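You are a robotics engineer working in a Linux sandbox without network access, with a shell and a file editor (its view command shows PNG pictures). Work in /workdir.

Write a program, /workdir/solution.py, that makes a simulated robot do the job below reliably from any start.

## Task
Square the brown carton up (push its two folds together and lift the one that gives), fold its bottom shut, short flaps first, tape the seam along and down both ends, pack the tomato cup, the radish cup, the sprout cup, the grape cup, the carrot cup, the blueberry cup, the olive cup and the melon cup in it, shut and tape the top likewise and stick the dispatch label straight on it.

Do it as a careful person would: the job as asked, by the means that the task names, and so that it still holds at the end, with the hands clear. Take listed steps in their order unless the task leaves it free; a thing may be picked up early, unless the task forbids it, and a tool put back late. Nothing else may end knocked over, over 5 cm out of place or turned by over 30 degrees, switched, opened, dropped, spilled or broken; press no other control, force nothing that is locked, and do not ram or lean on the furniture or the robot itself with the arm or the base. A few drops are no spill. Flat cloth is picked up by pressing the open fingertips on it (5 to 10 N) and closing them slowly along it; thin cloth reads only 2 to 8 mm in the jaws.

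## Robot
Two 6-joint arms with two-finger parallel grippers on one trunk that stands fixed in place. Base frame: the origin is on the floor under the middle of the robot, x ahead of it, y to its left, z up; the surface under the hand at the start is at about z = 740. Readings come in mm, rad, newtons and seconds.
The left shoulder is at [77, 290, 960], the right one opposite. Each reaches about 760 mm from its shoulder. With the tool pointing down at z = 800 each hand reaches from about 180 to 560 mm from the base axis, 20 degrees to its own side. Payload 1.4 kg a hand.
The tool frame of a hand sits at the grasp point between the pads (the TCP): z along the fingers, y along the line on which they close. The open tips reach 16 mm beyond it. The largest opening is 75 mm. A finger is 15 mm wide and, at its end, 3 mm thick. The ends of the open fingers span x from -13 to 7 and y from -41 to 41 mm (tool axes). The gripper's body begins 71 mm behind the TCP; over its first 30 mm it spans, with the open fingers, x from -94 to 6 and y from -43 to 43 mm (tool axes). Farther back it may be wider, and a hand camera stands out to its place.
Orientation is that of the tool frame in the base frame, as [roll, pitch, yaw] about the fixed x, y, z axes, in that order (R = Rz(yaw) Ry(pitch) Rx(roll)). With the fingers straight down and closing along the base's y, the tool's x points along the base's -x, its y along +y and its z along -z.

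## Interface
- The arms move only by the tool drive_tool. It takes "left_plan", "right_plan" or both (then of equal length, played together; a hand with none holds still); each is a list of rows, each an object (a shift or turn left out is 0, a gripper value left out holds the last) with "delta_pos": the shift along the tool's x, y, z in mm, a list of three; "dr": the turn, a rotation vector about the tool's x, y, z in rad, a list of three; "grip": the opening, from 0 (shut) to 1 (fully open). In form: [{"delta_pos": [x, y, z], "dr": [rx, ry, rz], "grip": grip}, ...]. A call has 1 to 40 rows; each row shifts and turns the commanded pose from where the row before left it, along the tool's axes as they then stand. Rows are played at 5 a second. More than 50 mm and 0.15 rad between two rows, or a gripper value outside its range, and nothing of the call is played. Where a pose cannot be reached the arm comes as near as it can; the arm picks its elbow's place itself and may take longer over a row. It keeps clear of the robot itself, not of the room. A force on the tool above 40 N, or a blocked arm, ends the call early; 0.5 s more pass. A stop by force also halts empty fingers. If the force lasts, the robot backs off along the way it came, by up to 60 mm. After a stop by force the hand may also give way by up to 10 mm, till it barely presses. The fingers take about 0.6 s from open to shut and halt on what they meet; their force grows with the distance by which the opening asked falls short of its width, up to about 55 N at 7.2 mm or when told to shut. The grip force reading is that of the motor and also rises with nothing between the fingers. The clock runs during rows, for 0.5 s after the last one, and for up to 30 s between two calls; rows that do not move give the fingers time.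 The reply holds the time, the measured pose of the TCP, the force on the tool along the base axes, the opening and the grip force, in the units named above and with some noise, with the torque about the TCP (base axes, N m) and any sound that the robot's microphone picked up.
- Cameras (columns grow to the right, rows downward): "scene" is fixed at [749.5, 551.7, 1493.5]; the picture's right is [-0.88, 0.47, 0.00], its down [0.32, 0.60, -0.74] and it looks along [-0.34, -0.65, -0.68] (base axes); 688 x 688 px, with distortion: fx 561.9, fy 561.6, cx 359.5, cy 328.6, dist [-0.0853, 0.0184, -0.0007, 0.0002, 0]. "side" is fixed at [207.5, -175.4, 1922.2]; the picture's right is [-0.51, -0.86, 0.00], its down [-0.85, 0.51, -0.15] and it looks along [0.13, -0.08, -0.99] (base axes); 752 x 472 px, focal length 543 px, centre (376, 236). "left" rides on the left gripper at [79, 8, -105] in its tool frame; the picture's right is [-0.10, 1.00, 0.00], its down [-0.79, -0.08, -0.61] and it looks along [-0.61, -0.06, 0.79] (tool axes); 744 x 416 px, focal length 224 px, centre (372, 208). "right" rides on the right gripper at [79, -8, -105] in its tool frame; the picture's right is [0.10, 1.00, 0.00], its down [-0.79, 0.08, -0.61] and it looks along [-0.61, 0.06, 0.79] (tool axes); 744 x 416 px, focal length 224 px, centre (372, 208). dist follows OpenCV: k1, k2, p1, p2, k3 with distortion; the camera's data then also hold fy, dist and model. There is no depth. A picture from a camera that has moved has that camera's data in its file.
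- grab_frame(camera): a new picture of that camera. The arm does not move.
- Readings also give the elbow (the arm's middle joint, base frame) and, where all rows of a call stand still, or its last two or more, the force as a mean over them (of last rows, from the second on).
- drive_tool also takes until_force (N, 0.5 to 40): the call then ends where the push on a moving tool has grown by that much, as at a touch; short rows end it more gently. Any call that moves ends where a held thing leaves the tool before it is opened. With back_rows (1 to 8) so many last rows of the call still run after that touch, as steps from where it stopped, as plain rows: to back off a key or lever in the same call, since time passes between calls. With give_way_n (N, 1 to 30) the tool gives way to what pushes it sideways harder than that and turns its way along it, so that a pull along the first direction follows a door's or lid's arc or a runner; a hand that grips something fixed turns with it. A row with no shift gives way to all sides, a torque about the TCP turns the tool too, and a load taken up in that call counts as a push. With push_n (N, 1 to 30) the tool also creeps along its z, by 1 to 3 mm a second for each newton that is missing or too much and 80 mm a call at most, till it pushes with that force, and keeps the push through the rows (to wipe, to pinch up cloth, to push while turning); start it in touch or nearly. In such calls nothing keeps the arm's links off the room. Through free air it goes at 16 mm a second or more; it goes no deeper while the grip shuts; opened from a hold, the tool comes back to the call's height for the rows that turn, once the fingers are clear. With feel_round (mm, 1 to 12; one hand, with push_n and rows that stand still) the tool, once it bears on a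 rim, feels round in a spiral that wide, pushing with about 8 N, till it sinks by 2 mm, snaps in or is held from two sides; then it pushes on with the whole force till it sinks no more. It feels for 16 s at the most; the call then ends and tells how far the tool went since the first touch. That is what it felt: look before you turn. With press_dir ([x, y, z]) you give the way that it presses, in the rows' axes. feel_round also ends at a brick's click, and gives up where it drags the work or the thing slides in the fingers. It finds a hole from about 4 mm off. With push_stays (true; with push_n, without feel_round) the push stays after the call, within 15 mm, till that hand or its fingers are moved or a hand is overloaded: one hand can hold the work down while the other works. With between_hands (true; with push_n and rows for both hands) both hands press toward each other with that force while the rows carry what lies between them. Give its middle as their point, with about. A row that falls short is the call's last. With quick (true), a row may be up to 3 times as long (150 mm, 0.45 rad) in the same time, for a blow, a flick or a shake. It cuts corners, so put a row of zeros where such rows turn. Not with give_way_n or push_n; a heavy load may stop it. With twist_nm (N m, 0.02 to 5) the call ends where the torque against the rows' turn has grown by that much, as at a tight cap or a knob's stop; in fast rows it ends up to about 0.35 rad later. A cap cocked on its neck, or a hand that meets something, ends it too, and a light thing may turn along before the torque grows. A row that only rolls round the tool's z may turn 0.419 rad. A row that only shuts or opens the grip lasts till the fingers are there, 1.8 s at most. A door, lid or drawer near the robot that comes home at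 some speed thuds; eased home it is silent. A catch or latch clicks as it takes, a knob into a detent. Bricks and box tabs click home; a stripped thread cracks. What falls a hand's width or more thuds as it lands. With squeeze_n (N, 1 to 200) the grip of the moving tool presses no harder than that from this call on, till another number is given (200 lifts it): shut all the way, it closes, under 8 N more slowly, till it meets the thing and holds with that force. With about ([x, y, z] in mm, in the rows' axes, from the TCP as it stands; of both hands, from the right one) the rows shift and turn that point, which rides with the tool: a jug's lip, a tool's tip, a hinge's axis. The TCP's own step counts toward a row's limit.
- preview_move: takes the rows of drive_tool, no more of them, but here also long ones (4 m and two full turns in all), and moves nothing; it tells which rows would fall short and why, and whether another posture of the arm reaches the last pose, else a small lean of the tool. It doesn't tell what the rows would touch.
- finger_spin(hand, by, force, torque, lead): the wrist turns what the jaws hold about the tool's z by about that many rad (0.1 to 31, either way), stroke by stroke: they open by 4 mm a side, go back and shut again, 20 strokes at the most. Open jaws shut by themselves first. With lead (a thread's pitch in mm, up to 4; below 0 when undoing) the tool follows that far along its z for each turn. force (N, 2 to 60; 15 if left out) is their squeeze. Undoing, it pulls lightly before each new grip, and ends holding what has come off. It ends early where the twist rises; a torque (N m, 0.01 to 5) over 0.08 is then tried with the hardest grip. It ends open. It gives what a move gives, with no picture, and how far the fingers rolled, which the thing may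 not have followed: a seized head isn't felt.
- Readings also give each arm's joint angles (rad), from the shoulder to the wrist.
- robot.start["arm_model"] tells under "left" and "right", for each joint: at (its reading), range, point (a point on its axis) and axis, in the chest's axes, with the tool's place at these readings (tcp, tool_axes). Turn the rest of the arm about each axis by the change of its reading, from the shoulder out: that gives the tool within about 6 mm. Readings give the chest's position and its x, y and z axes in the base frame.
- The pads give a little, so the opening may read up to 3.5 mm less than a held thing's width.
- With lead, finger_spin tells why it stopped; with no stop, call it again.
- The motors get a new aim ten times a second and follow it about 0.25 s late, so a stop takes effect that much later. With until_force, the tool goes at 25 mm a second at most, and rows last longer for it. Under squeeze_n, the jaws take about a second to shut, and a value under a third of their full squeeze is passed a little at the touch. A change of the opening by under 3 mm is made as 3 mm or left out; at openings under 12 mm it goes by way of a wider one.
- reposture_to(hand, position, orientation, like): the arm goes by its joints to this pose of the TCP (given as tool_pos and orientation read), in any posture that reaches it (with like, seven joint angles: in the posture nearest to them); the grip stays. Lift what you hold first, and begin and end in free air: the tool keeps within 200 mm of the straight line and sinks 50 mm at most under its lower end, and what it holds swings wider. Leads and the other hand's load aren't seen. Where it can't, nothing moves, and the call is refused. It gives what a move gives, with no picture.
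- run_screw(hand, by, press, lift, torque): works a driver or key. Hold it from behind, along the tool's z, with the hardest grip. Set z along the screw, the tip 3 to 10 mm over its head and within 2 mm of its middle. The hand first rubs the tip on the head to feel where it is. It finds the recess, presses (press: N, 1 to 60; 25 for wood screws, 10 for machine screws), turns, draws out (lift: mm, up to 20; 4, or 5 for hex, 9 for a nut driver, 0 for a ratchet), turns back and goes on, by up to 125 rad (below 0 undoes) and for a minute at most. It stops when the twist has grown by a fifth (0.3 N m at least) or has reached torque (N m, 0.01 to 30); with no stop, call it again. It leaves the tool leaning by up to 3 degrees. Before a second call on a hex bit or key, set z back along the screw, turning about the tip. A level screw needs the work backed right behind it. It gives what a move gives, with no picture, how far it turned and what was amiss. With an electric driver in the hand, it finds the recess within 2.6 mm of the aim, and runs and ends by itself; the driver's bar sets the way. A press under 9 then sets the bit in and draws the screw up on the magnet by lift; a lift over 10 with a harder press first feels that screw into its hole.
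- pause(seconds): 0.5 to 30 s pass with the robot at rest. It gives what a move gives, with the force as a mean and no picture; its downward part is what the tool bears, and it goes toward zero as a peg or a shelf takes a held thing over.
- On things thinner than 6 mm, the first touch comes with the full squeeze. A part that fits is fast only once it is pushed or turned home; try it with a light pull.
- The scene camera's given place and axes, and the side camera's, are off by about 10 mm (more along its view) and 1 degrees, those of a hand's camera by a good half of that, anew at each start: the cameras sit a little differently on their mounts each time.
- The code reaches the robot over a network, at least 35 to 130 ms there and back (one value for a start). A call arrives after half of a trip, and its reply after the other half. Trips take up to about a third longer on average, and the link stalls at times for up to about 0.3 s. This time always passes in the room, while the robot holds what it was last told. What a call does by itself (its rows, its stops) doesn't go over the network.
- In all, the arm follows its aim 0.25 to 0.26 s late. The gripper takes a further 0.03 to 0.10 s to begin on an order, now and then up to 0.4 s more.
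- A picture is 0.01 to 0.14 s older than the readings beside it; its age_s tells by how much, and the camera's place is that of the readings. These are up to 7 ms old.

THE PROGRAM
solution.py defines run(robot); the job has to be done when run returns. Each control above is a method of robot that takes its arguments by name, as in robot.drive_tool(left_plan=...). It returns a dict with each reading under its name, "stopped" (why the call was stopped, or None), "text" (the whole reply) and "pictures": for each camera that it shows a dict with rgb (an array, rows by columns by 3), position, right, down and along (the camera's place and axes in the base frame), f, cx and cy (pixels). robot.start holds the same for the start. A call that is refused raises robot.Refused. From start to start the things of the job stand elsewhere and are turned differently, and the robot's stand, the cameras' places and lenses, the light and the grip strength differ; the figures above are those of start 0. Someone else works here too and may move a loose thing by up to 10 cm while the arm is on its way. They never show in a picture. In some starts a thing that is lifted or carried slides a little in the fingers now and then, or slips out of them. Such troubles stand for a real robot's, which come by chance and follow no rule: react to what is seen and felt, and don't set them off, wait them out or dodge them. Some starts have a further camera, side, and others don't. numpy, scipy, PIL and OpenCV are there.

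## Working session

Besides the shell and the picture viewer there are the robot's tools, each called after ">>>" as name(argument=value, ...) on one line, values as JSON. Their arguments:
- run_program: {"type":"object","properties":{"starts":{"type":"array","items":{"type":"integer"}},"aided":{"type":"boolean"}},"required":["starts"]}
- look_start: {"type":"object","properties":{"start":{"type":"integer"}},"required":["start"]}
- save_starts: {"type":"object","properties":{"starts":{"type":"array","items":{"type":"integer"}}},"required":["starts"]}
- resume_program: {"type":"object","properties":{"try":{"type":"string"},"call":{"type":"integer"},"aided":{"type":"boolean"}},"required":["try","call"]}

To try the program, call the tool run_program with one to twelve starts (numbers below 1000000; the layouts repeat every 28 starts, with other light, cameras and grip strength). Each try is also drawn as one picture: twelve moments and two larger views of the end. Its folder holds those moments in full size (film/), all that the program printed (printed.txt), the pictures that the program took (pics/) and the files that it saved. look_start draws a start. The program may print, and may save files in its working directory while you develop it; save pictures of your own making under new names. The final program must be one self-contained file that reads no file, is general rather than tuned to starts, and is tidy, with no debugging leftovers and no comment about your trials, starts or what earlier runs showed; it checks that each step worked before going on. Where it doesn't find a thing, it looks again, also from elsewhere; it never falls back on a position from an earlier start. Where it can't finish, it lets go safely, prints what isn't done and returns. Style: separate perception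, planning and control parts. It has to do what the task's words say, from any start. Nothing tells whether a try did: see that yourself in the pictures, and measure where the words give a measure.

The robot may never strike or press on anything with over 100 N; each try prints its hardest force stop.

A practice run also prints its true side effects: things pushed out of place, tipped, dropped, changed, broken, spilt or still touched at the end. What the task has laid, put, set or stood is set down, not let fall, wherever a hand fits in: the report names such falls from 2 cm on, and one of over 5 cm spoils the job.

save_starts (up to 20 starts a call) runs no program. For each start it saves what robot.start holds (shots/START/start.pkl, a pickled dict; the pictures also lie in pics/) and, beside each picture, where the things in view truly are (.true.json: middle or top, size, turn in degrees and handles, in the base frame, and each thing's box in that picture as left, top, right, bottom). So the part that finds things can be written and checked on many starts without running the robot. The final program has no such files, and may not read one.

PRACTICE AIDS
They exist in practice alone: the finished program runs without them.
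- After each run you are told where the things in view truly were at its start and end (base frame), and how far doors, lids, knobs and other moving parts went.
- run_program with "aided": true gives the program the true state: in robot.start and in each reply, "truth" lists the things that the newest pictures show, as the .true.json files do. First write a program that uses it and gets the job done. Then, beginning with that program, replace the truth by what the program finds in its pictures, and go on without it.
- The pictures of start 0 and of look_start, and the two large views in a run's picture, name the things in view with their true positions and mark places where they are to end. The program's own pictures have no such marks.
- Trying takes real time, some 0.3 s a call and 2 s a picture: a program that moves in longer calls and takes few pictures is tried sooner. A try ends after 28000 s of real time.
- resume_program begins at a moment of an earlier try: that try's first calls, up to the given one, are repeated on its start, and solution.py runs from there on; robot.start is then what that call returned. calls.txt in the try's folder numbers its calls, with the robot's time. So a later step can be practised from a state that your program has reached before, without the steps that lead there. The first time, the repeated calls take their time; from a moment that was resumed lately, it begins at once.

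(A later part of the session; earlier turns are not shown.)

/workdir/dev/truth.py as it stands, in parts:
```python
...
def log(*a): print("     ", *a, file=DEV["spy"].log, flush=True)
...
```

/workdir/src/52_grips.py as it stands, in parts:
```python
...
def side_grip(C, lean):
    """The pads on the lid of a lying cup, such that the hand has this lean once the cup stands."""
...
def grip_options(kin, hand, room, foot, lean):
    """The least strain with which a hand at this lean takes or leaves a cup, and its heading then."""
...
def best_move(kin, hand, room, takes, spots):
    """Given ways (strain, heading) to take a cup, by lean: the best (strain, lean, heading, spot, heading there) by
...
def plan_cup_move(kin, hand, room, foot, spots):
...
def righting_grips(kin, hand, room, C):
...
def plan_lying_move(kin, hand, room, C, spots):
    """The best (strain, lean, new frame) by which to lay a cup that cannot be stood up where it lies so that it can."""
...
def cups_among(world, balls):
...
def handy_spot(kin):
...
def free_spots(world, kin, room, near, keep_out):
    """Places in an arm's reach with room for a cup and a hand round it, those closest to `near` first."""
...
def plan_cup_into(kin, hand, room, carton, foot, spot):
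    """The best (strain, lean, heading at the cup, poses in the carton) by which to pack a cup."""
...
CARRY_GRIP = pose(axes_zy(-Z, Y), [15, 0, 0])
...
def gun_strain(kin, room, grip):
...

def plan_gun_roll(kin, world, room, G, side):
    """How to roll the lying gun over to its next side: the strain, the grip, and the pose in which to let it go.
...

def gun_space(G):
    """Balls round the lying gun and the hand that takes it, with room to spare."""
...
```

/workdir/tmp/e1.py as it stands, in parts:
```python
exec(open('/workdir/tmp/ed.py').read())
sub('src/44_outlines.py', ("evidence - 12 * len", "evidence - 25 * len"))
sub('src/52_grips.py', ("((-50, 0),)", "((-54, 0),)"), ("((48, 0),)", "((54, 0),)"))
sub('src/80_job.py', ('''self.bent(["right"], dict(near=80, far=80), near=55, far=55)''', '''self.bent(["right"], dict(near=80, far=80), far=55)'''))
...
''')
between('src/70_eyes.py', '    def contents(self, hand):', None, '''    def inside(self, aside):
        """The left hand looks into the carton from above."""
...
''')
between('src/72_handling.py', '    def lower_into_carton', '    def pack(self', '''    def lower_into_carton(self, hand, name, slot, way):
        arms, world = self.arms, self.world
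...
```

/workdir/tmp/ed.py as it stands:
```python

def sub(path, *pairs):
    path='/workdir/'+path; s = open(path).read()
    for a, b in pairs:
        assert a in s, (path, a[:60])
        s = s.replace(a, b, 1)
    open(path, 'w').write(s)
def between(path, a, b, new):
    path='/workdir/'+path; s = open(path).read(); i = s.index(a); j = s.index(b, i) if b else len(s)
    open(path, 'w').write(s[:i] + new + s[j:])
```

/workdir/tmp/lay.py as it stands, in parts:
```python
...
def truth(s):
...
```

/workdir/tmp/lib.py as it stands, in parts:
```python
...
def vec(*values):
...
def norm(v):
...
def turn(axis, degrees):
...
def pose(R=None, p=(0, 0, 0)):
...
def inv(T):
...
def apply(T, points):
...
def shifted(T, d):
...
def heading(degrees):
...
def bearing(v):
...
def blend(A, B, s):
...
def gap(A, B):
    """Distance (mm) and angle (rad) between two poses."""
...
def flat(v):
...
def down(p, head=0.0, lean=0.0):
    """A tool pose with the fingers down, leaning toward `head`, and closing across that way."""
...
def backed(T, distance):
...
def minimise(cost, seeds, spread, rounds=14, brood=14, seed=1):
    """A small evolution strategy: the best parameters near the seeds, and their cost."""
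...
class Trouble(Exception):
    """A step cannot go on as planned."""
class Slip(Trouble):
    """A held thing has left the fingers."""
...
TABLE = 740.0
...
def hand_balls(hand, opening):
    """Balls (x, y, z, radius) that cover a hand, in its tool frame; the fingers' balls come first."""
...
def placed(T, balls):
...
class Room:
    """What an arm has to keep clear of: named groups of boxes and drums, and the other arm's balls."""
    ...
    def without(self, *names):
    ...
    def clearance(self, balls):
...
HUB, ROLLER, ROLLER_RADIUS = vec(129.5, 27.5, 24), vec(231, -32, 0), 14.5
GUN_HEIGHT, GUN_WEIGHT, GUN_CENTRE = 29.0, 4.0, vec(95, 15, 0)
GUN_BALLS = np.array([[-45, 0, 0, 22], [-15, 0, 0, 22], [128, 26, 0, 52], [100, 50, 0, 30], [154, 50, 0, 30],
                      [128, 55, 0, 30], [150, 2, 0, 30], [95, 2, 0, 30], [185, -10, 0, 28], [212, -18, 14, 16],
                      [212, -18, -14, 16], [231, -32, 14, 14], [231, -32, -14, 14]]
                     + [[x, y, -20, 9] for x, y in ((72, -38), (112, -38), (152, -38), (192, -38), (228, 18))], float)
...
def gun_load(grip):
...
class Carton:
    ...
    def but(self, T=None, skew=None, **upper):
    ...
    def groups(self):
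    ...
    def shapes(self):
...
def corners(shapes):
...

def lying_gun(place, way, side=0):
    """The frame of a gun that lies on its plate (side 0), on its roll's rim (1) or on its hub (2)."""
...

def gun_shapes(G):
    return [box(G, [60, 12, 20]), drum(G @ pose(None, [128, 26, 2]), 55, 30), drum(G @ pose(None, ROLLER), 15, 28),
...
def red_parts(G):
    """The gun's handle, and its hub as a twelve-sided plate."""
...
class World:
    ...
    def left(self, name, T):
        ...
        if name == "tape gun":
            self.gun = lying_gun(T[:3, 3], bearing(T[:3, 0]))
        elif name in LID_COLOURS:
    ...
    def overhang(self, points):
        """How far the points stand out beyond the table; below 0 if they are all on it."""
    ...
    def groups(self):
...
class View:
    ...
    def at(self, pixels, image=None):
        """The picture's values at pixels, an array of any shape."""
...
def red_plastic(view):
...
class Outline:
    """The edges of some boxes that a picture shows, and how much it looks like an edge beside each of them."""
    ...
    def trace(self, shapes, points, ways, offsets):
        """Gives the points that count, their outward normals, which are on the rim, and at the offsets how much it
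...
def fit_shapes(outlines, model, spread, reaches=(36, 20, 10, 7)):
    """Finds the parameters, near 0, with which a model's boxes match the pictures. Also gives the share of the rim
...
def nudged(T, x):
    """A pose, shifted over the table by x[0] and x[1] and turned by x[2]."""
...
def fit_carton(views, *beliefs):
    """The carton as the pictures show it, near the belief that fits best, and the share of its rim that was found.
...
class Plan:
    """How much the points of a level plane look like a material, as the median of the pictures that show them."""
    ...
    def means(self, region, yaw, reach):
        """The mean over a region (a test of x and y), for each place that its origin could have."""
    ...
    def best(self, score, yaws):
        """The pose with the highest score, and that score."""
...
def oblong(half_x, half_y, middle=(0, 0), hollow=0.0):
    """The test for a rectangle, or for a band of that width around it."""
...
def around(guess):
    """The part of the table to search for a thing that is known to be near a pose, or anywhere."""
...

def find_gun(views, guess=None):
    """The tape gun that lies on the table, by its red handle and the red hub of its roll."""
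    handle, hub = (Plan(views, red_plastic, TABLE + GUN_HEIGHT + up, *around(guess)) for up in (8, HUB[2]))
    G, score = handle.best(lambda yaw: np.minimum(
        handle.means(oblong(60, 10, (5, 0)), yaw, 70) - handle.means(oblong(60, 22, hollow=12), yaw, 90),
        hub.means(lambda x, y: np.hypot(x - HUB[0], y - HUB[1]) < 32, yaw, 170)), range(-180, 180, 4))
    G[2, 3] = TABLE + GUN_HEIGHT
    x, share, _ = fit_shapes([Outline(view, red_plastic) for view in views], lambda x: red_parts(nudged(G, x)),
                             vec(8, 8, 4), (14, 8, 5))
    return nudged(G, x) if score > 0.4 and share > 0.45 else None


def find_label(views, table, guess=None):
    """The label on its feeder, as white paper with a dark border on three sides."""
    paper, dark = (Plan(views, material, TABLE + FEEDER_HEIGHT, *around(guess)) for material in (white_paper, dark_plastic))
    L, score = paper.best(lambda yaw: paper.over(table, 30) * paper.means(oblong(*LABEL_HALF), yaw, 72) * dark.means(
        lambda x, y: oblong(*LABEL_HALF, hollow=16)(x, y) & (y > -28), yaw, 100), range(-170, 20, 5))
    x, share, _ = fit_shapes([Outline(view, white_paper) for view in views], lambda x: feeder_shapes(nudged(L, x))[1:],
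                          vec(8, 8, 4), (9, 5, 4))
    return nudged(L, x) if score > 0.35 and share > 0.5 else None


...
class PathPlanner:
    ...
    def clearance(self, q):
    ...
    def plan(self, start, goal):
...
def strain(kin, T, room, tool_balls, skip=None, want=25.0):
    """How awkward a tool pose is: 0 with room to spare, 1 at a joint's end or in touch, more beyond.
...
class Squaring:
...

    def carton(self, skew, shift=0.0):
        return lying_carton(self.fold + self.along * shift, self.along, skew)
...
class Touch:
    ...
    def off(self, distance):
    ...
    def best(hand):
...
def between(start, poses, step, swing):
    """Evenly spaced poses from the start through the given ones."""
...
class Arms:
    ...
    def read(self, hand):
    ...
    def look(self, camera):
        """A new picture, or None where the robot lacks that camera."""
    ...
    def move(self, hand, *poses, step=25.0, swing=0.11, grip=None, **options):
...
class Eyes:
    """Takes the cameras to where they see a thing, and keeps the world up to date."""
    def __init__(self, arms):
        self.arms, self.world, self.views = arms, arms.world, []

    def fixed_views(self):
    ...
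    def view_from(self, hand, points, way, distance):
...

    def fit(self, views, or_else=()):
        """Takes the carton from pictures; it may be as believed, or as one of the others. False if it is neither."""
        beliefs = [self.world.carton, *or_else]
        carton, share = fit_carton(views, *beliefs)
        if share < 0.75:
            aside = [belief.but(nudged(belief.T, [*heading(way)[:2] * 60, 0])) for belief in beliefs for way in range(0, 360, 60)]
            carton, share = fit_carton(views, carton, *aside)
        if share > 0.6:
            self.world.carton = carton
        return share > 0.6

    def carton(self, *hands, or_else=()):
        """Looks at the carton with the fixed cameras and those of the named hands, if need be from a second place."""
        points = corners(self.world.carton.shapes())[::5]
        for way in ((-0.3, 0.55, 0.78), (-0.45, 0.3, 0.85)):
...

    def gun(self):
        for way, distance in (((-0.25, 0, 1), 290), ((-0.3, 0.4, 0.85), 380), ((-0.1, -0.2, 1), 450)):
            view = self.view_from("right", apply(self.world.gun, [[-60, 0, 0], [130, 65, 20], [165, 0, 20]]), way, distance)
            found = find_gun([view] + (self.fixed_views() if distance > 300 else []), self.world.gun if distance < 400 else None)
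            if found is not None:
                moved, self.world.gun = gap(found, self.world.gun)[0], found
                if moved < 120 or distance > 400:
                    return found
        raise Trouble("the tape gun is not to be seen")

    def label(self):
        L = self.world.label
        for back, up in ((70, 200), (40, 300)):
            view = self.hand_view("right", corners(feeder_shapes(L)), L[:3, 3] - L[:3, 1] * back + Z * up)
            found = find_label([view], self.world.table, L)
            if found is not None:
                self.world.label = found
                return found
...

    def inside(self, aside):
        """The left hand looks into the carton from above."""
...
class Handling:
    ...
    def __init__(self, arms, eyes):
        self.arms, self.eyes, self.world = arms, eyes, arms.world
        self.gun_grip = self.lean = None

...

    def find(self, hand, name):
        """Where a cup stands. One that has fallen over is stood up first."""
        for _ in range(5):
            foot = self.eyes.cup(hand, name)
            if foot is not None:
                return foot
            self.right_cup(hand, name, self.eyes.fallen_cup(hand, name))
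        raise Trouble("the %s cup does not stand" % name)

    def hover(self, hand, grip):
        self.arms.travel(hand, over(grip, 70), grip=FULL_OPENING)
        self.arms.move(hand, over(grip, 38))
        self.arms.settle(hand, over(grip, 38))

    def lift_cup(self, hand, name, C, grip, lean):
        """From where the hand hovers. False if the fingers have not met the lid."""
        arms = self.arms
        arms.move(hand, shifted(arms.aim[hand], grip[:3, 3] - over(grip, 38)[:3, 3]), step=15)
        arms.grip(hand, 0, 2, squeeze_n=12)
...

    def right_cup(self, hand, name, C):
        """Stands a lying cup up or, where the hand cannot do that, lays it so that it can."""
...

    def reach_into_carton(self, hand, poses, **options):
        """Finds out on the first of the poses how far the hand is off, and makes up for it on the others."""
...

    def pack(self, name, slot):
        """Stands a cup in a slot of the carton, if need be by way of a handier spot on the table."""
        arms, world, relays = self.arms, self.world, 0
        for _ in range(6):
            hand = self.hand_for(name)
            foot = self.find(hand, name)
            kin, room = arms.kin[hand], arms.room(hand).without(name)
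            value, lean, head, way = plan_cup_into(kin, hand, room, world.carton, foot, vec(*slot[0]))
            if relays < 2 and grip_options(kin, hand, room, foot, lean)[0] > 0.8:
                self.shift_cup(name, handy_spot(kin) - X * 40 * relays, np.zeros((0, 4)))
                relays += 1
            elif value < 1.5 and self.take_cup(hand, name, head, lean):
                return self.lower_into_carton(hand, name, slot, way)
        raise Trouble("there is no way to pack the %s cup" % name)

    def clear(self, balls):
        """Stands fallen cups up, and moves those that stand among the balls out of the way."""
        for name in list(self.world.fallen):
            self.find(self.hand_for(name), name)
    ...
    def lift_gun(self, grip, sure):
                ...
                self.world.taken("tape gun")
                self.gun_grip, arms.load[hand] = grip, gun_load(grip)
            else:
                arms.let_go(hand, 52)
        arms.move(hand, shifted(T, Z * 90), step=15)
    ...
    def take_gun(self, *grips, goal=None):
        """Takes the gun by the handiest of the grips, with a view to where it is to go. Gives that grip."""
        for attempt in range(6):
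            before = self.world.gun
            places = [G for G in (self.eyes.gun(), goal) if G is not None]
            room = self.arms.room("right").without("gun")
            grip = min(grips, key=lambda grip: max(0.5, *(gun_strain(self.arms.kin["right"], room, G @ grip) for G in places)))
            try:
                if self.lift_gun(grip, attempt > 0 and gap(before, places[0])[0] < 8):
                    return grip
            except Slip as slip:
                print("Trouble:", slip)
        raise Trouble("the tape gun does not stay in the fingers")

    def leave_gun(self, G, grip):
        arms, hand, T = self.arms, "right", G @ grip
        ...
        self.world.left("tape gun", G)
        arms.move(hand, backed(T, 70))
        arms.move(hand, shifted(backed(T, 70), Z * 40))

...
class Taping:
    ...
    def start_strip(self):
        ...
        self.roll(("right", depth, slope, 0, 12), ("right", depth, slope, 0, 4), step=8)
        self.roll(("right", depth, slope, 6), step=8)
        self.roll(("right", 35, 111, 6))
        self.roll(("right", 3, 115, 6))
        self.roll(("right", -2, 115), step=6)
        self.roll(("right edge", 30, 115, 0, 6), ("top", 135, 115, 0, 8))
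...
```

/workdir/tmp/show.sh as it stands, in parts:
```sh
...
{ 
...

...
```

```bash
cd /workdir; python3 - <<'E'
exec(open('/workdir/tmp/ed.py').read())
between('src/35_things.py','def lying_gun','def gun_shapes','''def lying_gun(place, way, on_rim=False):
    """The frame of a gun that lies on its plate or, as it may after a fall, on the rim of its roll."""
    T = pose(turn(Y, -21) @ turn(X, -90), Z * 32) if on_rim else pose(None, Z * GUN_HEIGHT)
    return pose(turn(Z, way), flat(place) + Z * TABLE) @ T


''')
sub('src/35_things.py',("self.gun = lying_gun(T[:3, 3], bearing(T[:3, 0]))","""way = bearing(T[:3, 0])
            self.gun = lying_gun(apply(T, GUN_CENTRE) - turn(Z, way) @ GUN_CENTRE, way)"""))
between('src/52_grips.py','def plan_gun_roll','def gun_space','''def plan_gun_roll(kin, world, room, G):
    """How to roll a gun from its rim onto its plate: the strain, the grip, and the pose in which to let it go."""
    fingers, things, head = hand_balls("right", 52), room.without("table"), Room({"head": gun_shapes(G)[1:]})

    def grip_at(p):
        return inv(G) @ down(apply(G, X * 10), bearing(G[:3, 0]) + 180 * p[4], p[3])

    def tipping(p):
        T = blend(lying_gun(vec(*p[:2], 0), p[2], True), lying_gun(vec(*p[:2], 0), p[2]), 0.65)
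        return shifted(T, Z * (TABLE + 3 - min(map(lowest, gun_shapes(T)))))

    def trouble(p):
        grip, T, lying = grip_at(p), tipping(p), lying_gun(vec(*p[:2], 0), p[2])
        hands = [T @ grip, backed(T @ grip, 70), G @ grip, shifted(G @ grip, Z * 110)]
        values = [strain(kin, hand, room, fingers, want=16)[0] for hand in hands]
        values += [1 + world.overhang(apply(lying, GUN_BALLS[:, :3])) / 50, gun_strain(kin, room, lying @ CARRY_GRIP),
                   1 - min(things.clearance(placed(way, GUN_BALLS)) for way in (T, lying)) / 60,
                   1 - min(head.clearance(placed(shifted(G @ grip, Z * up), fingers)) for up in (0, 40, 80)) / 20]
        return max(0.2, *values) + 0.3 * np.mean(np.maximum(values, 0)) + abs(p[3]) / 300

    seeds = [(*(kin.base + heading(aside) * far)[:2], way, lean, flip)
             for aside in (-50, -30, -10) for far in (330, 410) for way in range(0, 360, 30) for lean in (-20, 20) for flip in (0, 1)]
    p, value = minimise(trouble, seeds, (30, 30, 12, 10, 0), rounds=20)
    return value, grip_at(p), tipping(p)


''')
between('src/46_finding.py','def find_gun','\n\n\ndef ','''def find_gun(views, guess=None):
    """The tape gun that lies on the table, by its red handle and by the red hub or the brown rim of its roll."""
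    sides = ((False, 37, 10, red_plastic, GUN_HEIGHT + HUB[2], lambda x, y: np.hypot(x - HUB[0], y - HUB[1]) < 32),
             (True, 44, 14, brown_tape, 95, oblong(35, 14, (135, 0))))
    for on_rim, top, half, material, height, roll in sides:
        handle, head = Plan(views, red_plastic, TABLE + top, *around(guess)), Plan(views, material, TABLE + height, *around(guess))
        T, score = handle.best(lambda yaw: np.minimum(
            handle.means(oblong(60, half, (5, 0)), yaw, 70) - handle.means(oblong(60, 22, hollow=12), yaw, 90),
            head.means(roll, yaw, 180)), range(-180, 180, 4))
        G = lying_gun(T[:3, 3], bearing(T[:3, 0]), on_rim)
        x, share, _ = fit_shapes([Outline(view, red_plastic) for view in views], lambda x: red_parts(nudged(G, x)),
                                 vec(8, 8, 4), (14, 8, 5))
        if score > 0.4 and share > 0.45:
            return nudged(G, x)
    return None


def hub_mask(view):
    """The pixels of a hand's picture that show the hub of the gun in it."""
    _, labels, stats, _ = cv2.connectedComponentsWithStats((red_plastic(view) > 0.5).astype(np.uint8))
    return labels == np.argmax(stats[:, cv2.CC_STAT_AREA] * (np.arange(len(stats)) > 0))''')
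between('src/70_eyes.py','    def gun(self):','    def label(self):','''    def gun(self):
        """The gun as seen from close by. If it is not near its last place, it is looked for from farther off."""
        looks, misses = (((-0.25, 0, 1), 290), ((-0.3, 0.4, 0.85), 380), ((-0.1, -0.2, 1), 450)), 0
        for _ in range(6):
            G = self.world.gun
            view = self.view_from("right", apply(G, [[-60, 0, 0], [130, 65, 20], [165, 0, 20]]), *looks[min(misses, 2)])
            found = find_gun([view] + (self.fixed_views() if misses else []), G if misses < 2 else None)
            if found is not None:
                self.world.gun = found
                if gap(found, G)[0] < 120:
                    return found
            misses = misses + 1 if found is None else 0
            if misses > 2:
                break
        raise Trouble("the tape gun is not to be seen")

''')
between('src/70_eyes.py','    def fit(self, views','    def carton(self','''    def fit(self, views, or_else=()):
        """Takes the carton from pictures; it may be as believed, or as one of the others. False if it is neither."""
        beliefs = [self.world.carton, *or_else]
        carton, share = fit_carton(views, *beliefs)
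        for far, count, swings, least in ((60, 6, (0,), 0.75), (90, 4, (-35, 35), 0.6), (130, 10, (0,), 0.6), (210, 14, (0,), 0.6)):
            if share < least:
                aside = [belief.but(nudged(belief.T, [*heading(way)[:2] * far, swing]))
                         for belief in beliefs for way in np.arange(count) * 360 / count for swing in swings]
                carton, share = fit_carton(views, carton, *aside)
        if share > 0.6:
            self.world.carton = carton
        return share > 0.6

''')
sub('src/70_eyes.py',('''    def inside(self, aside):''','''    def neighbours(self, hand, name):
        """The cups round one that has fallen, nearest first. It may have hit them, so each is looked at."""
        world = self.world

        def apart(other):
            return norm(world.cups[other] - world.cups[name])

        near = [other for other in world.cups if other != name and other not in world.packed and apart(other) < 190]
        for other in near:
            if self.cup(hand, other) is None:
                self.fallen_cup(hand, other)
        return sorted(near, key=apart)

    def inside(self, aside):'''))
between('src/72_handling.py','    def find(self, hand, name):','    def hover','''    def find(self, hand, name):
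        """Where a cup stands. One that has fallen over is stood up first, if need be after its neighbours have made room."""
        for _ in range(7):
            foot = self.eyes.cup(hand, name)
            if foot is not None:
                return foot
            self.eyes.fallen_cup(hand, name)
            if not any(self.right_cup(hand, cup) if cup in self.world.fallen else self.give_room(cup, name)
                       for cup in [name, *self.eyes.neighbours(hand, name)]):
                break
        raise Trouble("there is no way to stand the %s cup up" % name)

    def give_room(self, name, other):
        """Moves a standing cup away from another. False if it cannot be, or need not."""
        balls = np.append(self.world.cups[other] + Z * 30, 110)[None]
        return name in cups_among(self.world, balls) and self.shift_cup(name, self.world.cups[name], balls)

''')
between('src/72_handling.py','    def right_cup(','    def reach_into','''    def right_cup(self, hand, name):
        """Stands a lying cup up or, where the hand cannot do that, lays it so that it can. False if there is no way."""
        kin, room, C = self.arms.kin[hand], self.arms.room(hand).without(name), self.world.fallen[name]
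        spots = free_spots(self.world, kin, room, handy_spot(kin), np.zeros((0, 4)))
        righting = best_move(kin, hand, room, righting_grips(kin, hand, room, C), spots)
        value, *plan = righting if righting[0] < 1.1 else plan_lying_move(kin, hand, room, C, spots)
        if value > 1.3:
            return False
        grip = side_grip(C, plan[0])
        self.hover(hand, grip)
        if self.lift_cup(hand, name, C, grip, plan[0]):
            if righting[0] < 1.1:
                self.stand_cup(hand, name, *plan[2:])
            else:
                self.leave_cup(hand, name, plan[1], side_grip(plan[1], plan[0]))
        return True

    def shift_cup(self, name, near, keep_out):
        """Stands a cup on a free spot of the table, close to `near` and clear of the given balls. False if there is no way."""
        arms, world, hand = self.arms, self.world, self.hand_for(name)
        for _ in range(4):
            foot = self.find(hand, name)
            room = arms.room(hand).without(name)
            value, *plan = plan_cup_move(arms.kin[hand], hand, room, foot, free_spots(world, arms.kin[hand], room, near, keep_out))
            if value > 1.3:
                break
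            lean, head, spot, last = plan
            if self.take_cup(hand, name, head, lean):
                self.stand_cup(hand, name, spot, last)
                return True
        return False

''')
between('src/72_handling.py','    def pack(self, name, slot):','    def clear(','''    def pack(self, name, slot):
        """Stands a cup in a slot of the carton, if need be by way of a handier spot on the table."""
        arms, world, relays = self.arms, self.world, 0
        for _ in range(7):
            hand = self.hand_for(name)
            foot = self.find(hand, name)
            kin, room = arms.kin[hand], arms.room(hand).without(name)
            value, lean, head, way = plan_cup_into(kin, hand, room, world.carton, foot, vec(*slot[0]))
            if relays < 2 and grip_options(kin, hand, room, foot, lean)[0] > 0.8:
                if self.shift_cup(name, handy_spot(kin) - X * 40 * relays, np.zeros((0, 4))):
                    relays += 1
                elif not any(self.give_room(cup, name) for cup in self.eyes.neighbours(hand, name)):
                    relays = 2
            elif value < 1.5 and self.take_cup(hand, name, head, lean):
                return self.lower_into_carton(hand, name, slot, way)
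        raise Trouble("there is no way to pack the %s cup" % name)

''')
sub('src/72_handling.py',("""        self.gun_grip = self.lean = None""","""        self.gun_grip = self.lean = self.hub = None"""),
("""                self.gun_grip, arms.load[hand] = grip, gun_load(grip)
""","""                self.gun_grip, arms.load[hand] = grip, gun_load(grip)
                self.eyes.hub = hub_mask(arms.look(hand))
"""),("self.lean = self.hub = None","self.lean = None"),
("""            before = self.world.gun
            places = [G for G in (self.eyes.gun(), goal) if G is not None]
            room = self.arms.room("right").without("gun")
            grip = min(grips, key=lambda grip: max(0.5, *(gun_strain(self.arms.kin["right"], room, G @ grip) for G in places)))
            try:
                if self.lift_gun(grip, attempt > 0 and gap(before, places[0])[0] < 8):
                    return grip
""","""            before = self.world.gun
            places = [G for G in (self.eyes.gun(), goal) if G is not None]
            kin, room, sure = self.arms.kin["right"], self.arms.room("right").without("gun"), attempt and gap(before, places[0])[0] < 8
            grip = min(grips, key=lambda grip: max(0.5, *(gun_strain(kin, room, G @ grip) for G in places)))
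            try:
                if places[0][2, 2] < 0.5:
                    _, grip, tipping = plan_gun_roll(kin, self.world, room, places[0])
                    if self.lift_gun(grip, sure):
                        self.leave_gun(tipping, grip)
                elif self.lift_gun(grip, sure):
                    return grip
"""),("for attempt in range(6):\n            before","for attempt in range(7):\n            before"),
("""        arms.move(hand, backed(T, 70))
        arms.move(hand, shifted(backed(T, 70), Z * 40))""","""        arms.move(hand, backed(T, 70), shifted(backed(T, 70), Z * 40))"""))
sub('src/70_eyes.py',("self.arms, self.world, self.views = arms, arms.world, []","self.arms, self.world, self.views, self.hub = arms, arms.world, [], None"),
('''    def label(self):''','''    def gun_has_slid(self):
        """Whether the gun sits otherwise in the fingers than when they took it."""
        hub = hub_mask(self.arms.look("right"))
        return (hub & self.hub).sum() < 0.6 * (hub | self.hub).sum()

    def label(self):'''))
sub('src/76_taping.py',("""        self.roll(("right", depth, slope, 6), step=8)
        self.roll(("right", 35, 111, 6))
        self.roll(("right", 3, 115, 6))
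""","""        if self.eyes.gun_has_slid():
            self.roll(("right", depth - 30, slope, 0, 50), step=10)
            raise Slip("the tape gun has slid in the fingers")
        self.roll(("right", depth, slope, 6), step=8)
        self.roll(("right", 35, 111, 6))
        heard = self.arms.heard
        self.roll(("right", 3, 115, 6))
        if "rip" not in heard + self.arms.heard:
            self.roll(("right", 0, 115, 0, 50), step=10)
            raise Trouble("the tape does not come off its roll")
"""))
E
cat >> dev/truth.py <<'E'


_slid = Eyes.gun_has_slid
def slid_logged(self):
    if self.arms.robot.dry: return False
    global hub_mask
    keep = hub_mask
    def spy_mask(v):
        m = keep(v); log("hub iou %.2f" % ((m & self.hub).sum() / (m | self.hub).sum()), m.sum(), self.hub.sum()); return m
    hub_mask = spy_mask
    try: return _slid(self)
    finally: hub_mask = keep
Eyes.gun_has_slid = slid_logged
E
cat src/*.py > tmp/lib.py; cat > tmp/t2.py <<'E'
import sys,time; sys.path.insert(0,'/workdir/tmp')
exec(open('/workdir/tmp/recs.py').read())
for run,a,b in (('118_start299',300,345),('124',100,136),('123',80,88)):
    vs=looks(run,a,b)
    for v in vs:
        t=v.truth.get('red tape gun')
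        if v.camera in ('left',) or (t is None and run[:3]=='118'): continue
        if t is None: t=last
        last=t; G=lying_gun(vec(*t['handles'][0]),t['yaw'],t['tilt']>45); t0=time.time()
        F=find_gun([v],nudged(G,[40,-30,0]))
        print(run[:3],v.call,v.camera,t['tilt'],None if F is None else (inv(G)@F)[:3,3].round().tolist()+[round(math.degrees(gap(F,G)[1]))],'%.1f'%(time.time()-t0),end=' | ')
    print()
E
python3 tmp/t2.py; sed -n '/^def stub_eyes/,/^def started/p' dev/truth.py | cut -c1-200; grep -n "heard" dev/dry*.py | head
```

```text
118 310 right 90 [2.0, 1.0, 5.0, 2] 0.8 | 118 311 scene 90 None 0.8 | 118 312 side 90 [2.0, 1.0, 2.0, 2] 0.7 | 118 318 right 90 [10.0, 4.0, 6.0, 1] 0.7 | 118 320 right 90 [2.0, 1.0, 5.0, 1] 0.7 | 118 321 scene 90 None 0.8 | 118 322 side 90 None 0.7 | 118 336 right 90 [2.0, 1.0, 4.0, 2] 0.7 | 118 337 scene 90 None 0.8 | 118 338 side 90 None 0.7 | 118 344 right 90 [8.0, 3.0, 5.0, 0] 0.7 | 
124 109 right 90 [-0.0, -0.0, 1.0, 1] 0.7 | 124 111 right 90 None 0.8 | 124 113 right 90 [1.0, 1.0, 0.0, 1] 0.7 | 124 114 scene 90 None 0.8 | 124 115 side 90 [51.0, 23.0, -14.0, 178] 0.4 | 124 119 right 90 None 0.7 | 124 126 right 90 [0.0, 0.0, 2.0, 0] 0.7 | 124 129 right 90 [0.0, 0.0, 3.0, 0] 0.8 | 124 131 right 90 [3.0, 1.0, 1.0, 1] 0.8 | 124 132 scene 90 None 0.8 | 124 133 side 90 [56.0, 25.0, -20.0, 179] 0.4 | 
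123 81 right 0 [-2.0, -0.0, 0.0, 1] 0.4 | 123 83 right 0 [0.0, -1.0, 0.0, 0] 0.4 | 123 84 scene 0 [-1.0, -0.0, 0.0, 0] 0.4 | 123 85 side 0 [3.0, -1.0, 0.0, 1] 0.4 | 
def stub_eyes(w):
    """Perception for dry runs: all is as believed."""
    def survey(self):
        for hand in HANDS: self.arms.park(hand)
        self.world.__dict__.update(thaw(w))
    G = globals()
    G["fit_carton"] = lambda views, *b: (b[0].but(**{s: 90 for s in HANDS if b[0].upper[s] > 81}), 1.0)
    G["find_gun"] = lambda views, guess: guess; G["find_label"] = lambda views, table, guess: guess
    G["find_stuck_label"] = lambda views, spot: spot; G["tape_cover"] = lambda *a: np.ones(2); G["locate_lid"] = lambda v, n, guess, r: guess
    Eyes.note_cups = lambda self, view, *names: names; Eyes.still_there = lambda self, hand, name: self.arms.look(hand) is not None
    if w: Eyes.survey = survey


def started(robot):grep: dev/dry*.py: No such file or directory
```

```bash
cd /workdir; W=160 ./tr.sh 118_start303 838 903 | grep -v "press_long_fla\|roll:\|File\|\^\^\|~~" | head -60
```

```text
847 1689.0 shut_long_flap:2843 L[413 -17 991] e[-1 -1 -1] a0 F[1 -1 -3] o33.8 
857 1702.9 hold_long_flap:2823 L[440 -14 850] e[27 -18 65] a16 F[-8 9 28] o31.6 
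 fit_carton 0.95 at [418. -82. 791.] yaw -91 pitch 0 roll 0 skew 89 up [88, 88, 90, 89] low [94, 90, 90, 92]
 true at [417. -85. 790.] yaw -91 pitch 0 roll 0 skew 89 up [90, 90, 90, 88] low [90, 90, 90, 92]
 find_gun [222. -533. 769.] 28 err [2.5 -0.3 0. ] 0.5
864 1712.3 lift_gun:2555 R[257 -515 878] e[-1 0 -1] a1 F[3 -4 0] o51.8 
865 1713.6 lift_gun:2556 R[258 -515 815] e[0 -1 1] a0 F[-1 2 1] o51.8 
 find_gun [220. -534. 769.] 27 err [0. -0.7 0. ] 0.1
867 1715.2 lift_gun:2560 R[257 -514 770] e[-1 0 1] a0 F[0 0 2] o51.8 
868 1716.4 lift_gun:2561 R[257 -514 769] e[-1 1 0] a0 F[2 -3 1] o21.8 
869 1718.1 lift_gun:2567 R[255 -515 857] e[-3 0 -2] a0 F[0 0 -6] o21.8 
870 1723.5 start_strip:2876 R[413 -343 954] e[0 -1 -3] a1 F[2 -2 -6] o21.8 
881 1749.5 lay_strip:2893 L[444 135 902] e[1 0 1] a0 F[3 0 -6] o33.8 
890 1782.6 leave_gun:2586 R[258 -516 859] e[-3 -2 -1] a1 F[-2 2 -3] o21.8 
891 1783.3 leave_gun:2586 R[254 -514 858] e[-4 -1 -1] a1 F[-1 3 -4] o21.8 
892 1785.2 leave_gun:2587 R[256 -514 770] e[-2 -1 1] a1 F[-1 0 0] o21.8 
893 1786.0 let_go:2110 R[256 -514 769] e[-2 -1 0] a1 F[1 1 2] o21.8 
894 1787.1 let_go:2111 R[256 -513 769] e[-2 0 0] a0 F[-1 1 -1] o51.8 
895 1788.7 leave_gun:2590 R[256 -513 878] e[-2 0 -1] a0 F[1 0 -3] o51.8 
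 fit_carton 0.97 at [419. -85. 791.] yaw -91 pitch 0 roll 0 skew 89 up [88, 88, 90, 88] low [94, 90, 90, 92]
 true at [417. -85. 790.] yaw -91 pitch -0 roll -0 skew 89 up [90, 90, 90, 90] low [94, 90, 90, 92]
 tape_cover [0.77, 1.0]
 Traceback (most recent call last):
 try: getattr(job, name)()
 self.seal(goal)
 self.tape(True)
 self.insist(lay, lambda: self.bent(HANDS, dict(near=80, far=80), near=55, far=55) and self.eyes.taped(),
 "the tape is not along the seam and down the end")
 raise Trouble(failure)
<run_path>.Trouble: the tape is not along the seam and down the end
```

```bash
cd /workdir; python3 - <<'E'
exec(open('/workdir/tmp/ed.py').read())
sub('src/70_eyes.py',("if gap(found, G)[0] < 120:","if gap(found, G)[0] < (15 if misses else 120):"))
sub('src/46_finding.py',("""    for on_rim, top, half""","""    fits = []
    for on_rim, top, half"""),("""        if score > 0.4 and share > 0.45:
            return nudged(G, x)
    return None
""","""        if score > 0.4 and share > 0.45:
            fits.append((score + share, nudged(G, x)))
    return max(fits, key=lambda fit: fit[0], default=(0, None))[1]
"""))
sub('dev/truth.py',("    if w: Eyes.survey = survey","    G[\"hub_mask\"] = lambda v: None\n    if w: Eyes.survey = survey"))
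E
grep -n "rip\|heard" dry.sh dev/*.py tmp/dry*.py 2>/dev/null | head -5; cat dry.sh | head -8; grep -h "tape_cover" runs/118*/trace.txt | awk '{printf "%s%s ",$2,$3}'; echo; W=150 ./tr.sh 118_start303 720 845 | grep "tape_cover\|??\|true at\|start_strip\|stopped\|roll:" | cut -c1-130 | head -60;  cat > tmp/t2.py <<'E'
import sys,time; sys.path.insert(0,'/workdir/tmp')
exec(open('/workdir/tmp/recs.py').read())
vs=[v for v in looks('118_start303',760,903) if v.camera in('left','scene')]
print([(v.call,v.camera) for v in vs])
pick=[v for v in vs if v.camera=='left']
pick=[pick[0],pick[len(pick)//2],pick[-1],vs[-1]]
sheet([crop(v,draw(v,[],0),corners(v.world.carton.shapes()),330) for v in pick],4)
E
python3 tmp/t2.py
```

```text
dev/arms.py:50:    def play(self, paths, grips=None, **options):
dev/arms.py:62:                if grips and grips.get(hand) is not None:
dev/arms.py:63:                    rows[0]["grip"] = min(1.0, max(0.0, grips[hand] / FULL_OPENING))
dev/arms.py:72:    def move(self, hand, *poses, step=25.0, swing=0.11, grip=None, **options):
dev/arms.py:73:        return self.play({hand: between(self.aim[hand], poses, step, swing)}, {hand: grip}, **options)
#!/bin/bash
# dry.sh RUN CALL [lines]: dry run, shows warnings and the verdict
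cd /workdir; python3 dev/fake.py $1 $2 > tmp/dry.txt 2>&1; rc=$?
grep -v "^$" tmp/dry.txt | grep "!!" | cut -c1-200 | head -5; tail -n ${3:-0} tmp/dry.txt | cut -c1-220
if [ $rc = 0 ]; then echo DRY OK; else grep -v '^ *[~^]*$' tmp/dry.txt | tail -n 6 | cut -c1-200; echo DRY FAIL; fi
[1.0,1.0] [1.0,1.0] [0.97,1.0] [1.0,1.0] [1.0,1.0] [1.0,1.0] [1.0,1.0] [1.0,1.0] [1.0,1.0] [1.0,1.0] [1.0,1.0] [1.0,1.0] [0.97,1.0] [1.0,1.0] [0.77,1.0] [0.99,1.0] [1.0,1.0] [0.99,1.0] [1.0,1.0] [1.0,1.0] [1.0,1.0] [1.0,1.0] [1.0,1.0] [1.0,1.0] [1.0,1.0] [0.99,1.0] [1.0,1.0] [0.25,1.0] [1.0,1.0] [1.0,1.0] [1.0,1.0] [1.0,1.0] [1.0,1.0] [1.0,1.0] 
 true at [376. -56. 790.] yaw -96 pitch -0 roll -0 skew 88 up [86, 89, -2, 51] low [94, 90, 90, 92]
 true at [384. -63. 790.] yaw -96 pitch 0 roll 0 skew 89 up [90, 90, 90, 89] low [90, 90, 90, 90]
 ?? start_strip:2876 right [362. -321. 957.] j2 -0.05 robot/b54 -47 arm 196: a pose is out of the right arm's reach
 true at [384. -64. 790.] yaw -96 pitch -0 roll 0 skew 89 up [88, 88, 53, 45] low [90, 90, 90, 92]
 true at [402. -77. 790.] yaw -94 pitch -0 roll -0 skew 89 up [90, 90, 90, 88] low [90, 90, 90, 92]
 ?? start_strip:2876 right [385. -334. 957.] j2 0.04 robot/b54 -21 arm 207: something is in the right arm's way
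 true at [397. -72. 790.] yaw -92 pitch 0 roll 0 skew 89 up [88, 88, 53, 42] low [90, 90, 90, 92]
[(764, 'scene'), (783, 'left'), (786, 'scene'), (812, 'scene'), (831, 'left'), (834, 'scene'), (860, 'scene'), (897, 'left'), (900, 'scene')]
```

View /workdir/tmp/m.png

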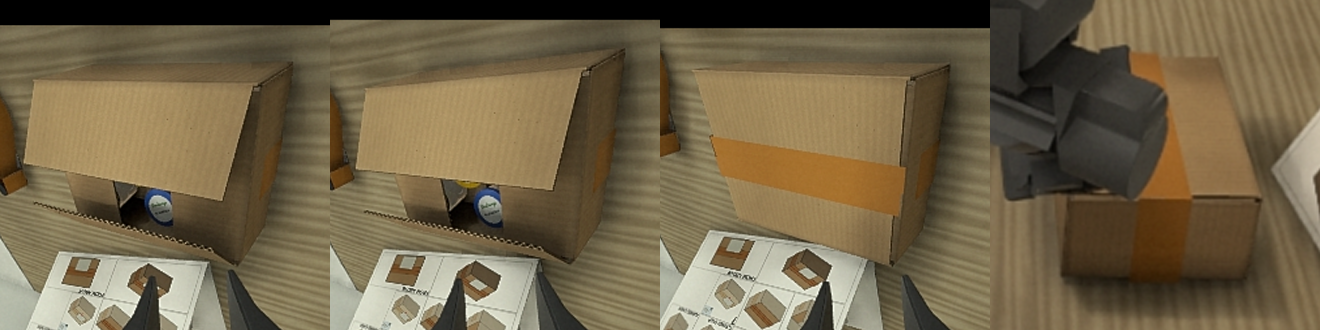

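```bash
cd /workdir; for s in 298 300 301 303 304 305 307 309; do echo "== $s"; awk '/===== seal_top/{f=1} /===== gun_back/{f=0} f' runs/118_start$s/trace.txt | awk '/^ *[0-9]+ +[0-9]+\.[0-9] /{n=$3; sub(/:.*/,"",n); if(n!="look"&&n!="hand_view"&&n!="park"&&n!="anchor")last=n} /true at/{s=$0; gsub(/[][.]/," ",s); split(s,a," "); printf "%s(%s,%s,%s) ", substr(last,1,9), a[3],a[4],a[7]}'; echo; done; W=150 ./tr.sh 118_start306 340 400 | grep "true at\|start_strip\|lay_strip\|roll" | cut -c1-120 | sed -n '1,4p;14,30p'; grep "true at" runs/118_start306/trace.txt | cut -c1-100 | tail -14 | head -9; bash tmp/show.sh median_look lies_near
```

```text
== 298

== 300

== 301

== 303

== 304

== 305

== 307

== 309

 fit_carton 0.82 at [371. -22. 874.] yaw -68 pitch 0 roll 0 skew 90 up [94, 95, 90, 89] low [0, 0, 0, 0]
 true at [373. -24. 874.] yaw -69 pitch -0 roll -0 skew 90 up [94, 95, 90, 88] low [0, 0, 0, 0]
365 719.8 start_strip:2876 R[476 -285 1022] e[1 0 1] a1 F[5 -1 -4] o21.8 
366 721.2 roll:2869 R[466 -260 1014] e[0 0 0] a1 F[1 -1 -5] o21.8 
376 746.2 lay_strip:2893 L[315 191 989] e[1 1 3] a1 F[0 -2 0] o34.3 
378 756.7 roll:2869 R[363 9 1124] e[4 0 27] a5 F[1 -2 5] o21.8 heard: rip, rip, rip
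379 760.1 roll:2869 R[336 79 1117] e[3 -4 19] a3 F[-1 -6 0] o21.8 heard: rip, rip
380 762.6 roll:2869 R[317 127 1112] e[2 -5 15] a2 F[-1 -7 3] o21.8 heard: rip, rip
381 764.4 roll:2869 R[306 158 1110] e[3 -6 14] a2 F[-1 -7 1] o21.8 heard: rip
382 765.8 roll:2869 R[306 151 1127] e[0 -1 1] a1 F[1 3 -5] o21.8 
383 768.2 roll:2869 R[326 95 1188] e[-1 -1 2] a1 F[2 7 -3] o21.8 
384 770.3 roll:2869 R[345 46 1226] e[-1 -1 3] a0 F[1 3 -5] o21.8 heard: snap
 fit_carton 0.93 at [375. -22. 874.] yaw -68 pitch 0 roll 0 skew 89 up [94, 95, 90, 89] low [0, 0, 0, 0]
 true at [374. -24. 874.] yaw -68 pitch -0 roll -0 skew 90 up [95, 94, 90, 89] low [0, 0, 0, 0]
            true at [ 419. -103.  747.] yaw -91 pitch 90 roll 0 skew 2 up [0, 0, 2, -1] low [0, 0, 0
            true at [ 410. -158.  803.] yaw -92 pitch 90 roll -0 skew 44 up [1, 0, 1, 0] low [0, 0, 
            true at [417. -81. 828.] yaw -93 pitch 90 roll 0 skew 93 up [0, 0, 0, 0] low [0, 0, 0, 0
            true at [406. -76. 874.] yaw -90 pitch -0 roll 0 skew 88 up [0, 0, 0, 0] low [0, 0, 0, 0
            true at [405. -74. 874.] yaw -86 pitch 0 roll -0 skew 92 up [95, 96, -1, -1] low [1, 0, 
            true at [410. -77. 874.] yaw -86 pitch -0 roll -0 skew 92 up [94, 93, 90, 89] low [0, 0,
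            true at [354. -24. 874.] yaw -71 pitch 0 roll 0 skew 92 up [94, 95, 53, 52] low [0, 0, 0
            true at [354. -24. 874.] yaw -71 pitch 0 roll 0 skew 92 up [94, 95, 53, 52] low [0, 0, 0
            true at [373. -24. 874.] yaw -69 pitch -0 roll -0 skew 90 up [94, 95, 90, 88] low [0, 0,
# 10_geometry.py
def lies_near(T, goal, far, angle):
    """Whether a thing on the table is within so many mm and degrees of a place."""
    return norm(flat(T[:3, 3] - goal[:3, 3])) < far and abs(yaw_to(T, goal)) < angle
# 46_finding.py
def median_look(views, material, points):
    """How much points look like a material to the pictures that show them; NaN where none does."""
    looks = np.ma.array([view.at(view.project(points), material(view).astype(np.float32)) for view in views],
                        mask=[~view.shows(points) for view in views])
    return np.ma.median(looks, axis=0).filled(np.nan)awk: cmd. line:1: error: invalid collating element: /[][.]/
awk: cmd. line:1: error: invalid collating element: /[][.]/
awk: cmd. line:1: error: invalid collating element: /[][.]/
awk: cmd. line:1: error: invalid collating element: /[][.]/
awk: cmd. line:1: error: invalid collating element: /[][.]/
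awk: cmd. line:1: error: invalid collating element: /[][.]/
awk: cmd. line:1: error: invalid collating element: /[][.]/
awk: cmd. line:1: error: invalid collating element: /[][.]/
```

```bash
cd /workdir; cat > tmp/moves.py <<'E'
import sys,re,glob
# where the carton truly was after each kind of action
for R in sorted(glob.glob('/workdir/runs/%s*'%sys.argv[1])):
    on=False; last=''; out=[]
    for l in open(R+'/trace.txt'):
        if '=====' in l: on=l.split()[-1] in sys.argv[2:]
        m=re.match(r' *\d+ +\d+\.\d (\w+)',l)
        if m and m[1] not in('look','hand_view','park','anchor','let_go','withdraw'): last=m[1]
        m=re.search(r'true at \[ *(\S+)\. +(\S+)\. .*yaw (\S+)',l)
        if m and on: out.append('%s(%s,%s,%s)'%(last[:8],*m.groups()))
    if out: print(R[-3:],' '.join(out))
E
python3 tmp/moves.py 118 seal_top; W=150 ./tr.sh 118_start306 305 345 | cut -c1-150 | grep -v "press_long"
```

```text
298 slide(425,-76,-86) crease_s(425,-76,-86) crease_f(418,-77,-84) hold_lon(427,-82,-85) leave_gu(427,-82,-85) come_off(432,-82,-20) come_off(418,-81,-83) hold_lon(422,-84,-83) leave_gu(422,-85,-83)
300 slide(431,-76,-86) crease_s(430,-76,-86) crease_f(420,-78,-86) hold_lon(428,-83,-86) leave_gu(429,-83,-86) come_off(416,-76,-19) come_off(431,-80,-82) hold_lon(436,-85,-82) leave_gu(437,-86,-82)
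301 slide(429,-75,-86) crease_s(428,-76,-85) crease_f(420,-78,-86) hold_lon(427,-84,-86) leave_gu(427,-84,-86) come_off(425,-79,-20) come_off(417,-82,-83) hold_lon(424,-88,-83) leave_gu(424,-89,-83)
303 slide(429,-74,-86) crease_s(429,-74,-86) crease_f(376,-56,-96) crease_f(376,-56,-96) crease_f(376,-56,-96) hold_lon(384,-63,-96) leave_gu(384,-64,-96) hold_lon(402,-77,-94) leave_gu(397,-72,-92) hold_lon(417,-85,-91) leave_gu(417,-85,-91)
304 slide(431,-71,-86) crease_s(432,-72,-85) crease_f(425,-74,-85) hold_lon(429,-78,-84) leave_gu(430,-79,-84) come_to(430,-79,96) come_to(430,-79,96) come_to(430,-79,96) come_to(430,-79,96)
305 slide(429,-80,-85) crease_s(429,-80,-85) crease_f(418,-82,-85) hold_lon(425,-88,-85) leave_gu(426,-89,-85) come_off(430,-81,-19) come_off(420,-83,-82) hold_lon(429,-90,-82) leave_gu(429,-90,-82)
307 slide(428,-75,-86) crease_s(427,-75,-86) crease_f(419,-77,-84) hold_lon(424,-82,-84) leave_gu(424,-82,-84) come_off(418,-78,-20) come_off(417,-82,-82) hold_lon(423,-85,-83) leave_gu(424,-86,-83)
309 slide(427,-73,-86) crease_s(426,-73,-86) crease_f(422,-76,-85) hold_lon(425,-80,-84) leave_gu(425,-80,-84) come_off(428,-78,-22) come_off(420,-82,-84) hold_lon(426,-86,-84) leave_gu(427,-87,-84)
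305 606.4 lift_gun:2557 R[240 -466 814] e[-1 2 0] a0 F[-4 3 0] o52.0 
 find_gun [226. -473. 769.] 16 err [0.7 -0.9 0. ] -0.1
307 608.2 lift_gun:2560 R[242 -467 770] e[0 0 2] a0 F[-1 0 3] o52.0 
308 609.4 lift_gun:2561 R[241 -467 770] e[0 1 1] a0 F[-2 2 2] o21.8 
309 610.8 lift_gun:2567 R[244 -469 825] e[3 -2 -34] a1 F[0 0 -3] o0.0 stopped in row 5 (right hand): the held thing left the tool; the commanded pose 
312 616.9 anchor right
 find_gun [226. -475. 769.] 15 err [1.3 0.2 0. ] -0.2
314 620.9 lift_gun:2555 R[240 -470 880] e[0 1 1] a1 F[1 -2 -1] o51.7 
315 622.1 lift_gun:2556 R[242 -471 816] e[1 0 2] a1 F[1 1 2] o51.7 
316 623.0 lift_gun:2557 R[241 -470 813] e[0 0 0] a1 F[0 0 2] o51.7 
317 623.8 lift_gun:2557 R[240 -470 813] e[0 1 -1] a1 F[-2 2 0] o51.7 
318 624.6 lift_gun:2557 R[241 -471 814] e[1 1 -1] a1 F[-2 2 -1] o51.7 
 find_gun [225. -476. 769.] 15 err [-0.2 -1.3 0. ] -0.4
320 626.4 lift_gun:2560 R[241 -471 770] e[0 1 0] a0 F[0 0 2] o51.7 
321 627.6 lift_gun:2561 R[240 -471 770] e[-1 1 0] a0 F[0 2 -1] o21.8 
322 629.4 lift_gun:2567 R[239 -470 858] e[-2 1 -1] a0 F[0 -2 -7] o21.8 
323 630.6 leave_gun:2586 R[251 -489 859] e[-3 1 0] a0 F[-2 2 -4] o21.8 
324 632.5 leave_gun:2587 R[254 -490 771] e[0 -1 2] a0 F[-2 1 1] o21.8 
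325 633.3 let_go:2110 R[254 -490 771] e[0 0 2] a0 F[-2 1 2] o21.8 
326 634.5 let_go:2111 R[253 -490 771] e[0 0 2] a0 F[-1 -1 2] o51.7 
327 636.1 leave_gun:2590 R[256 -487 877] e[2 3 -2] a0 F[-3 0 -2] o51.7 
 find_gun [241. -498. 769.] 33 err [1.7 1.3 0. ] -0.3
341 672.3 shut_long_flap:2843 L[348 29 1071] e[0 0 -4] a1 F[0 0 -2] o34.3 
```

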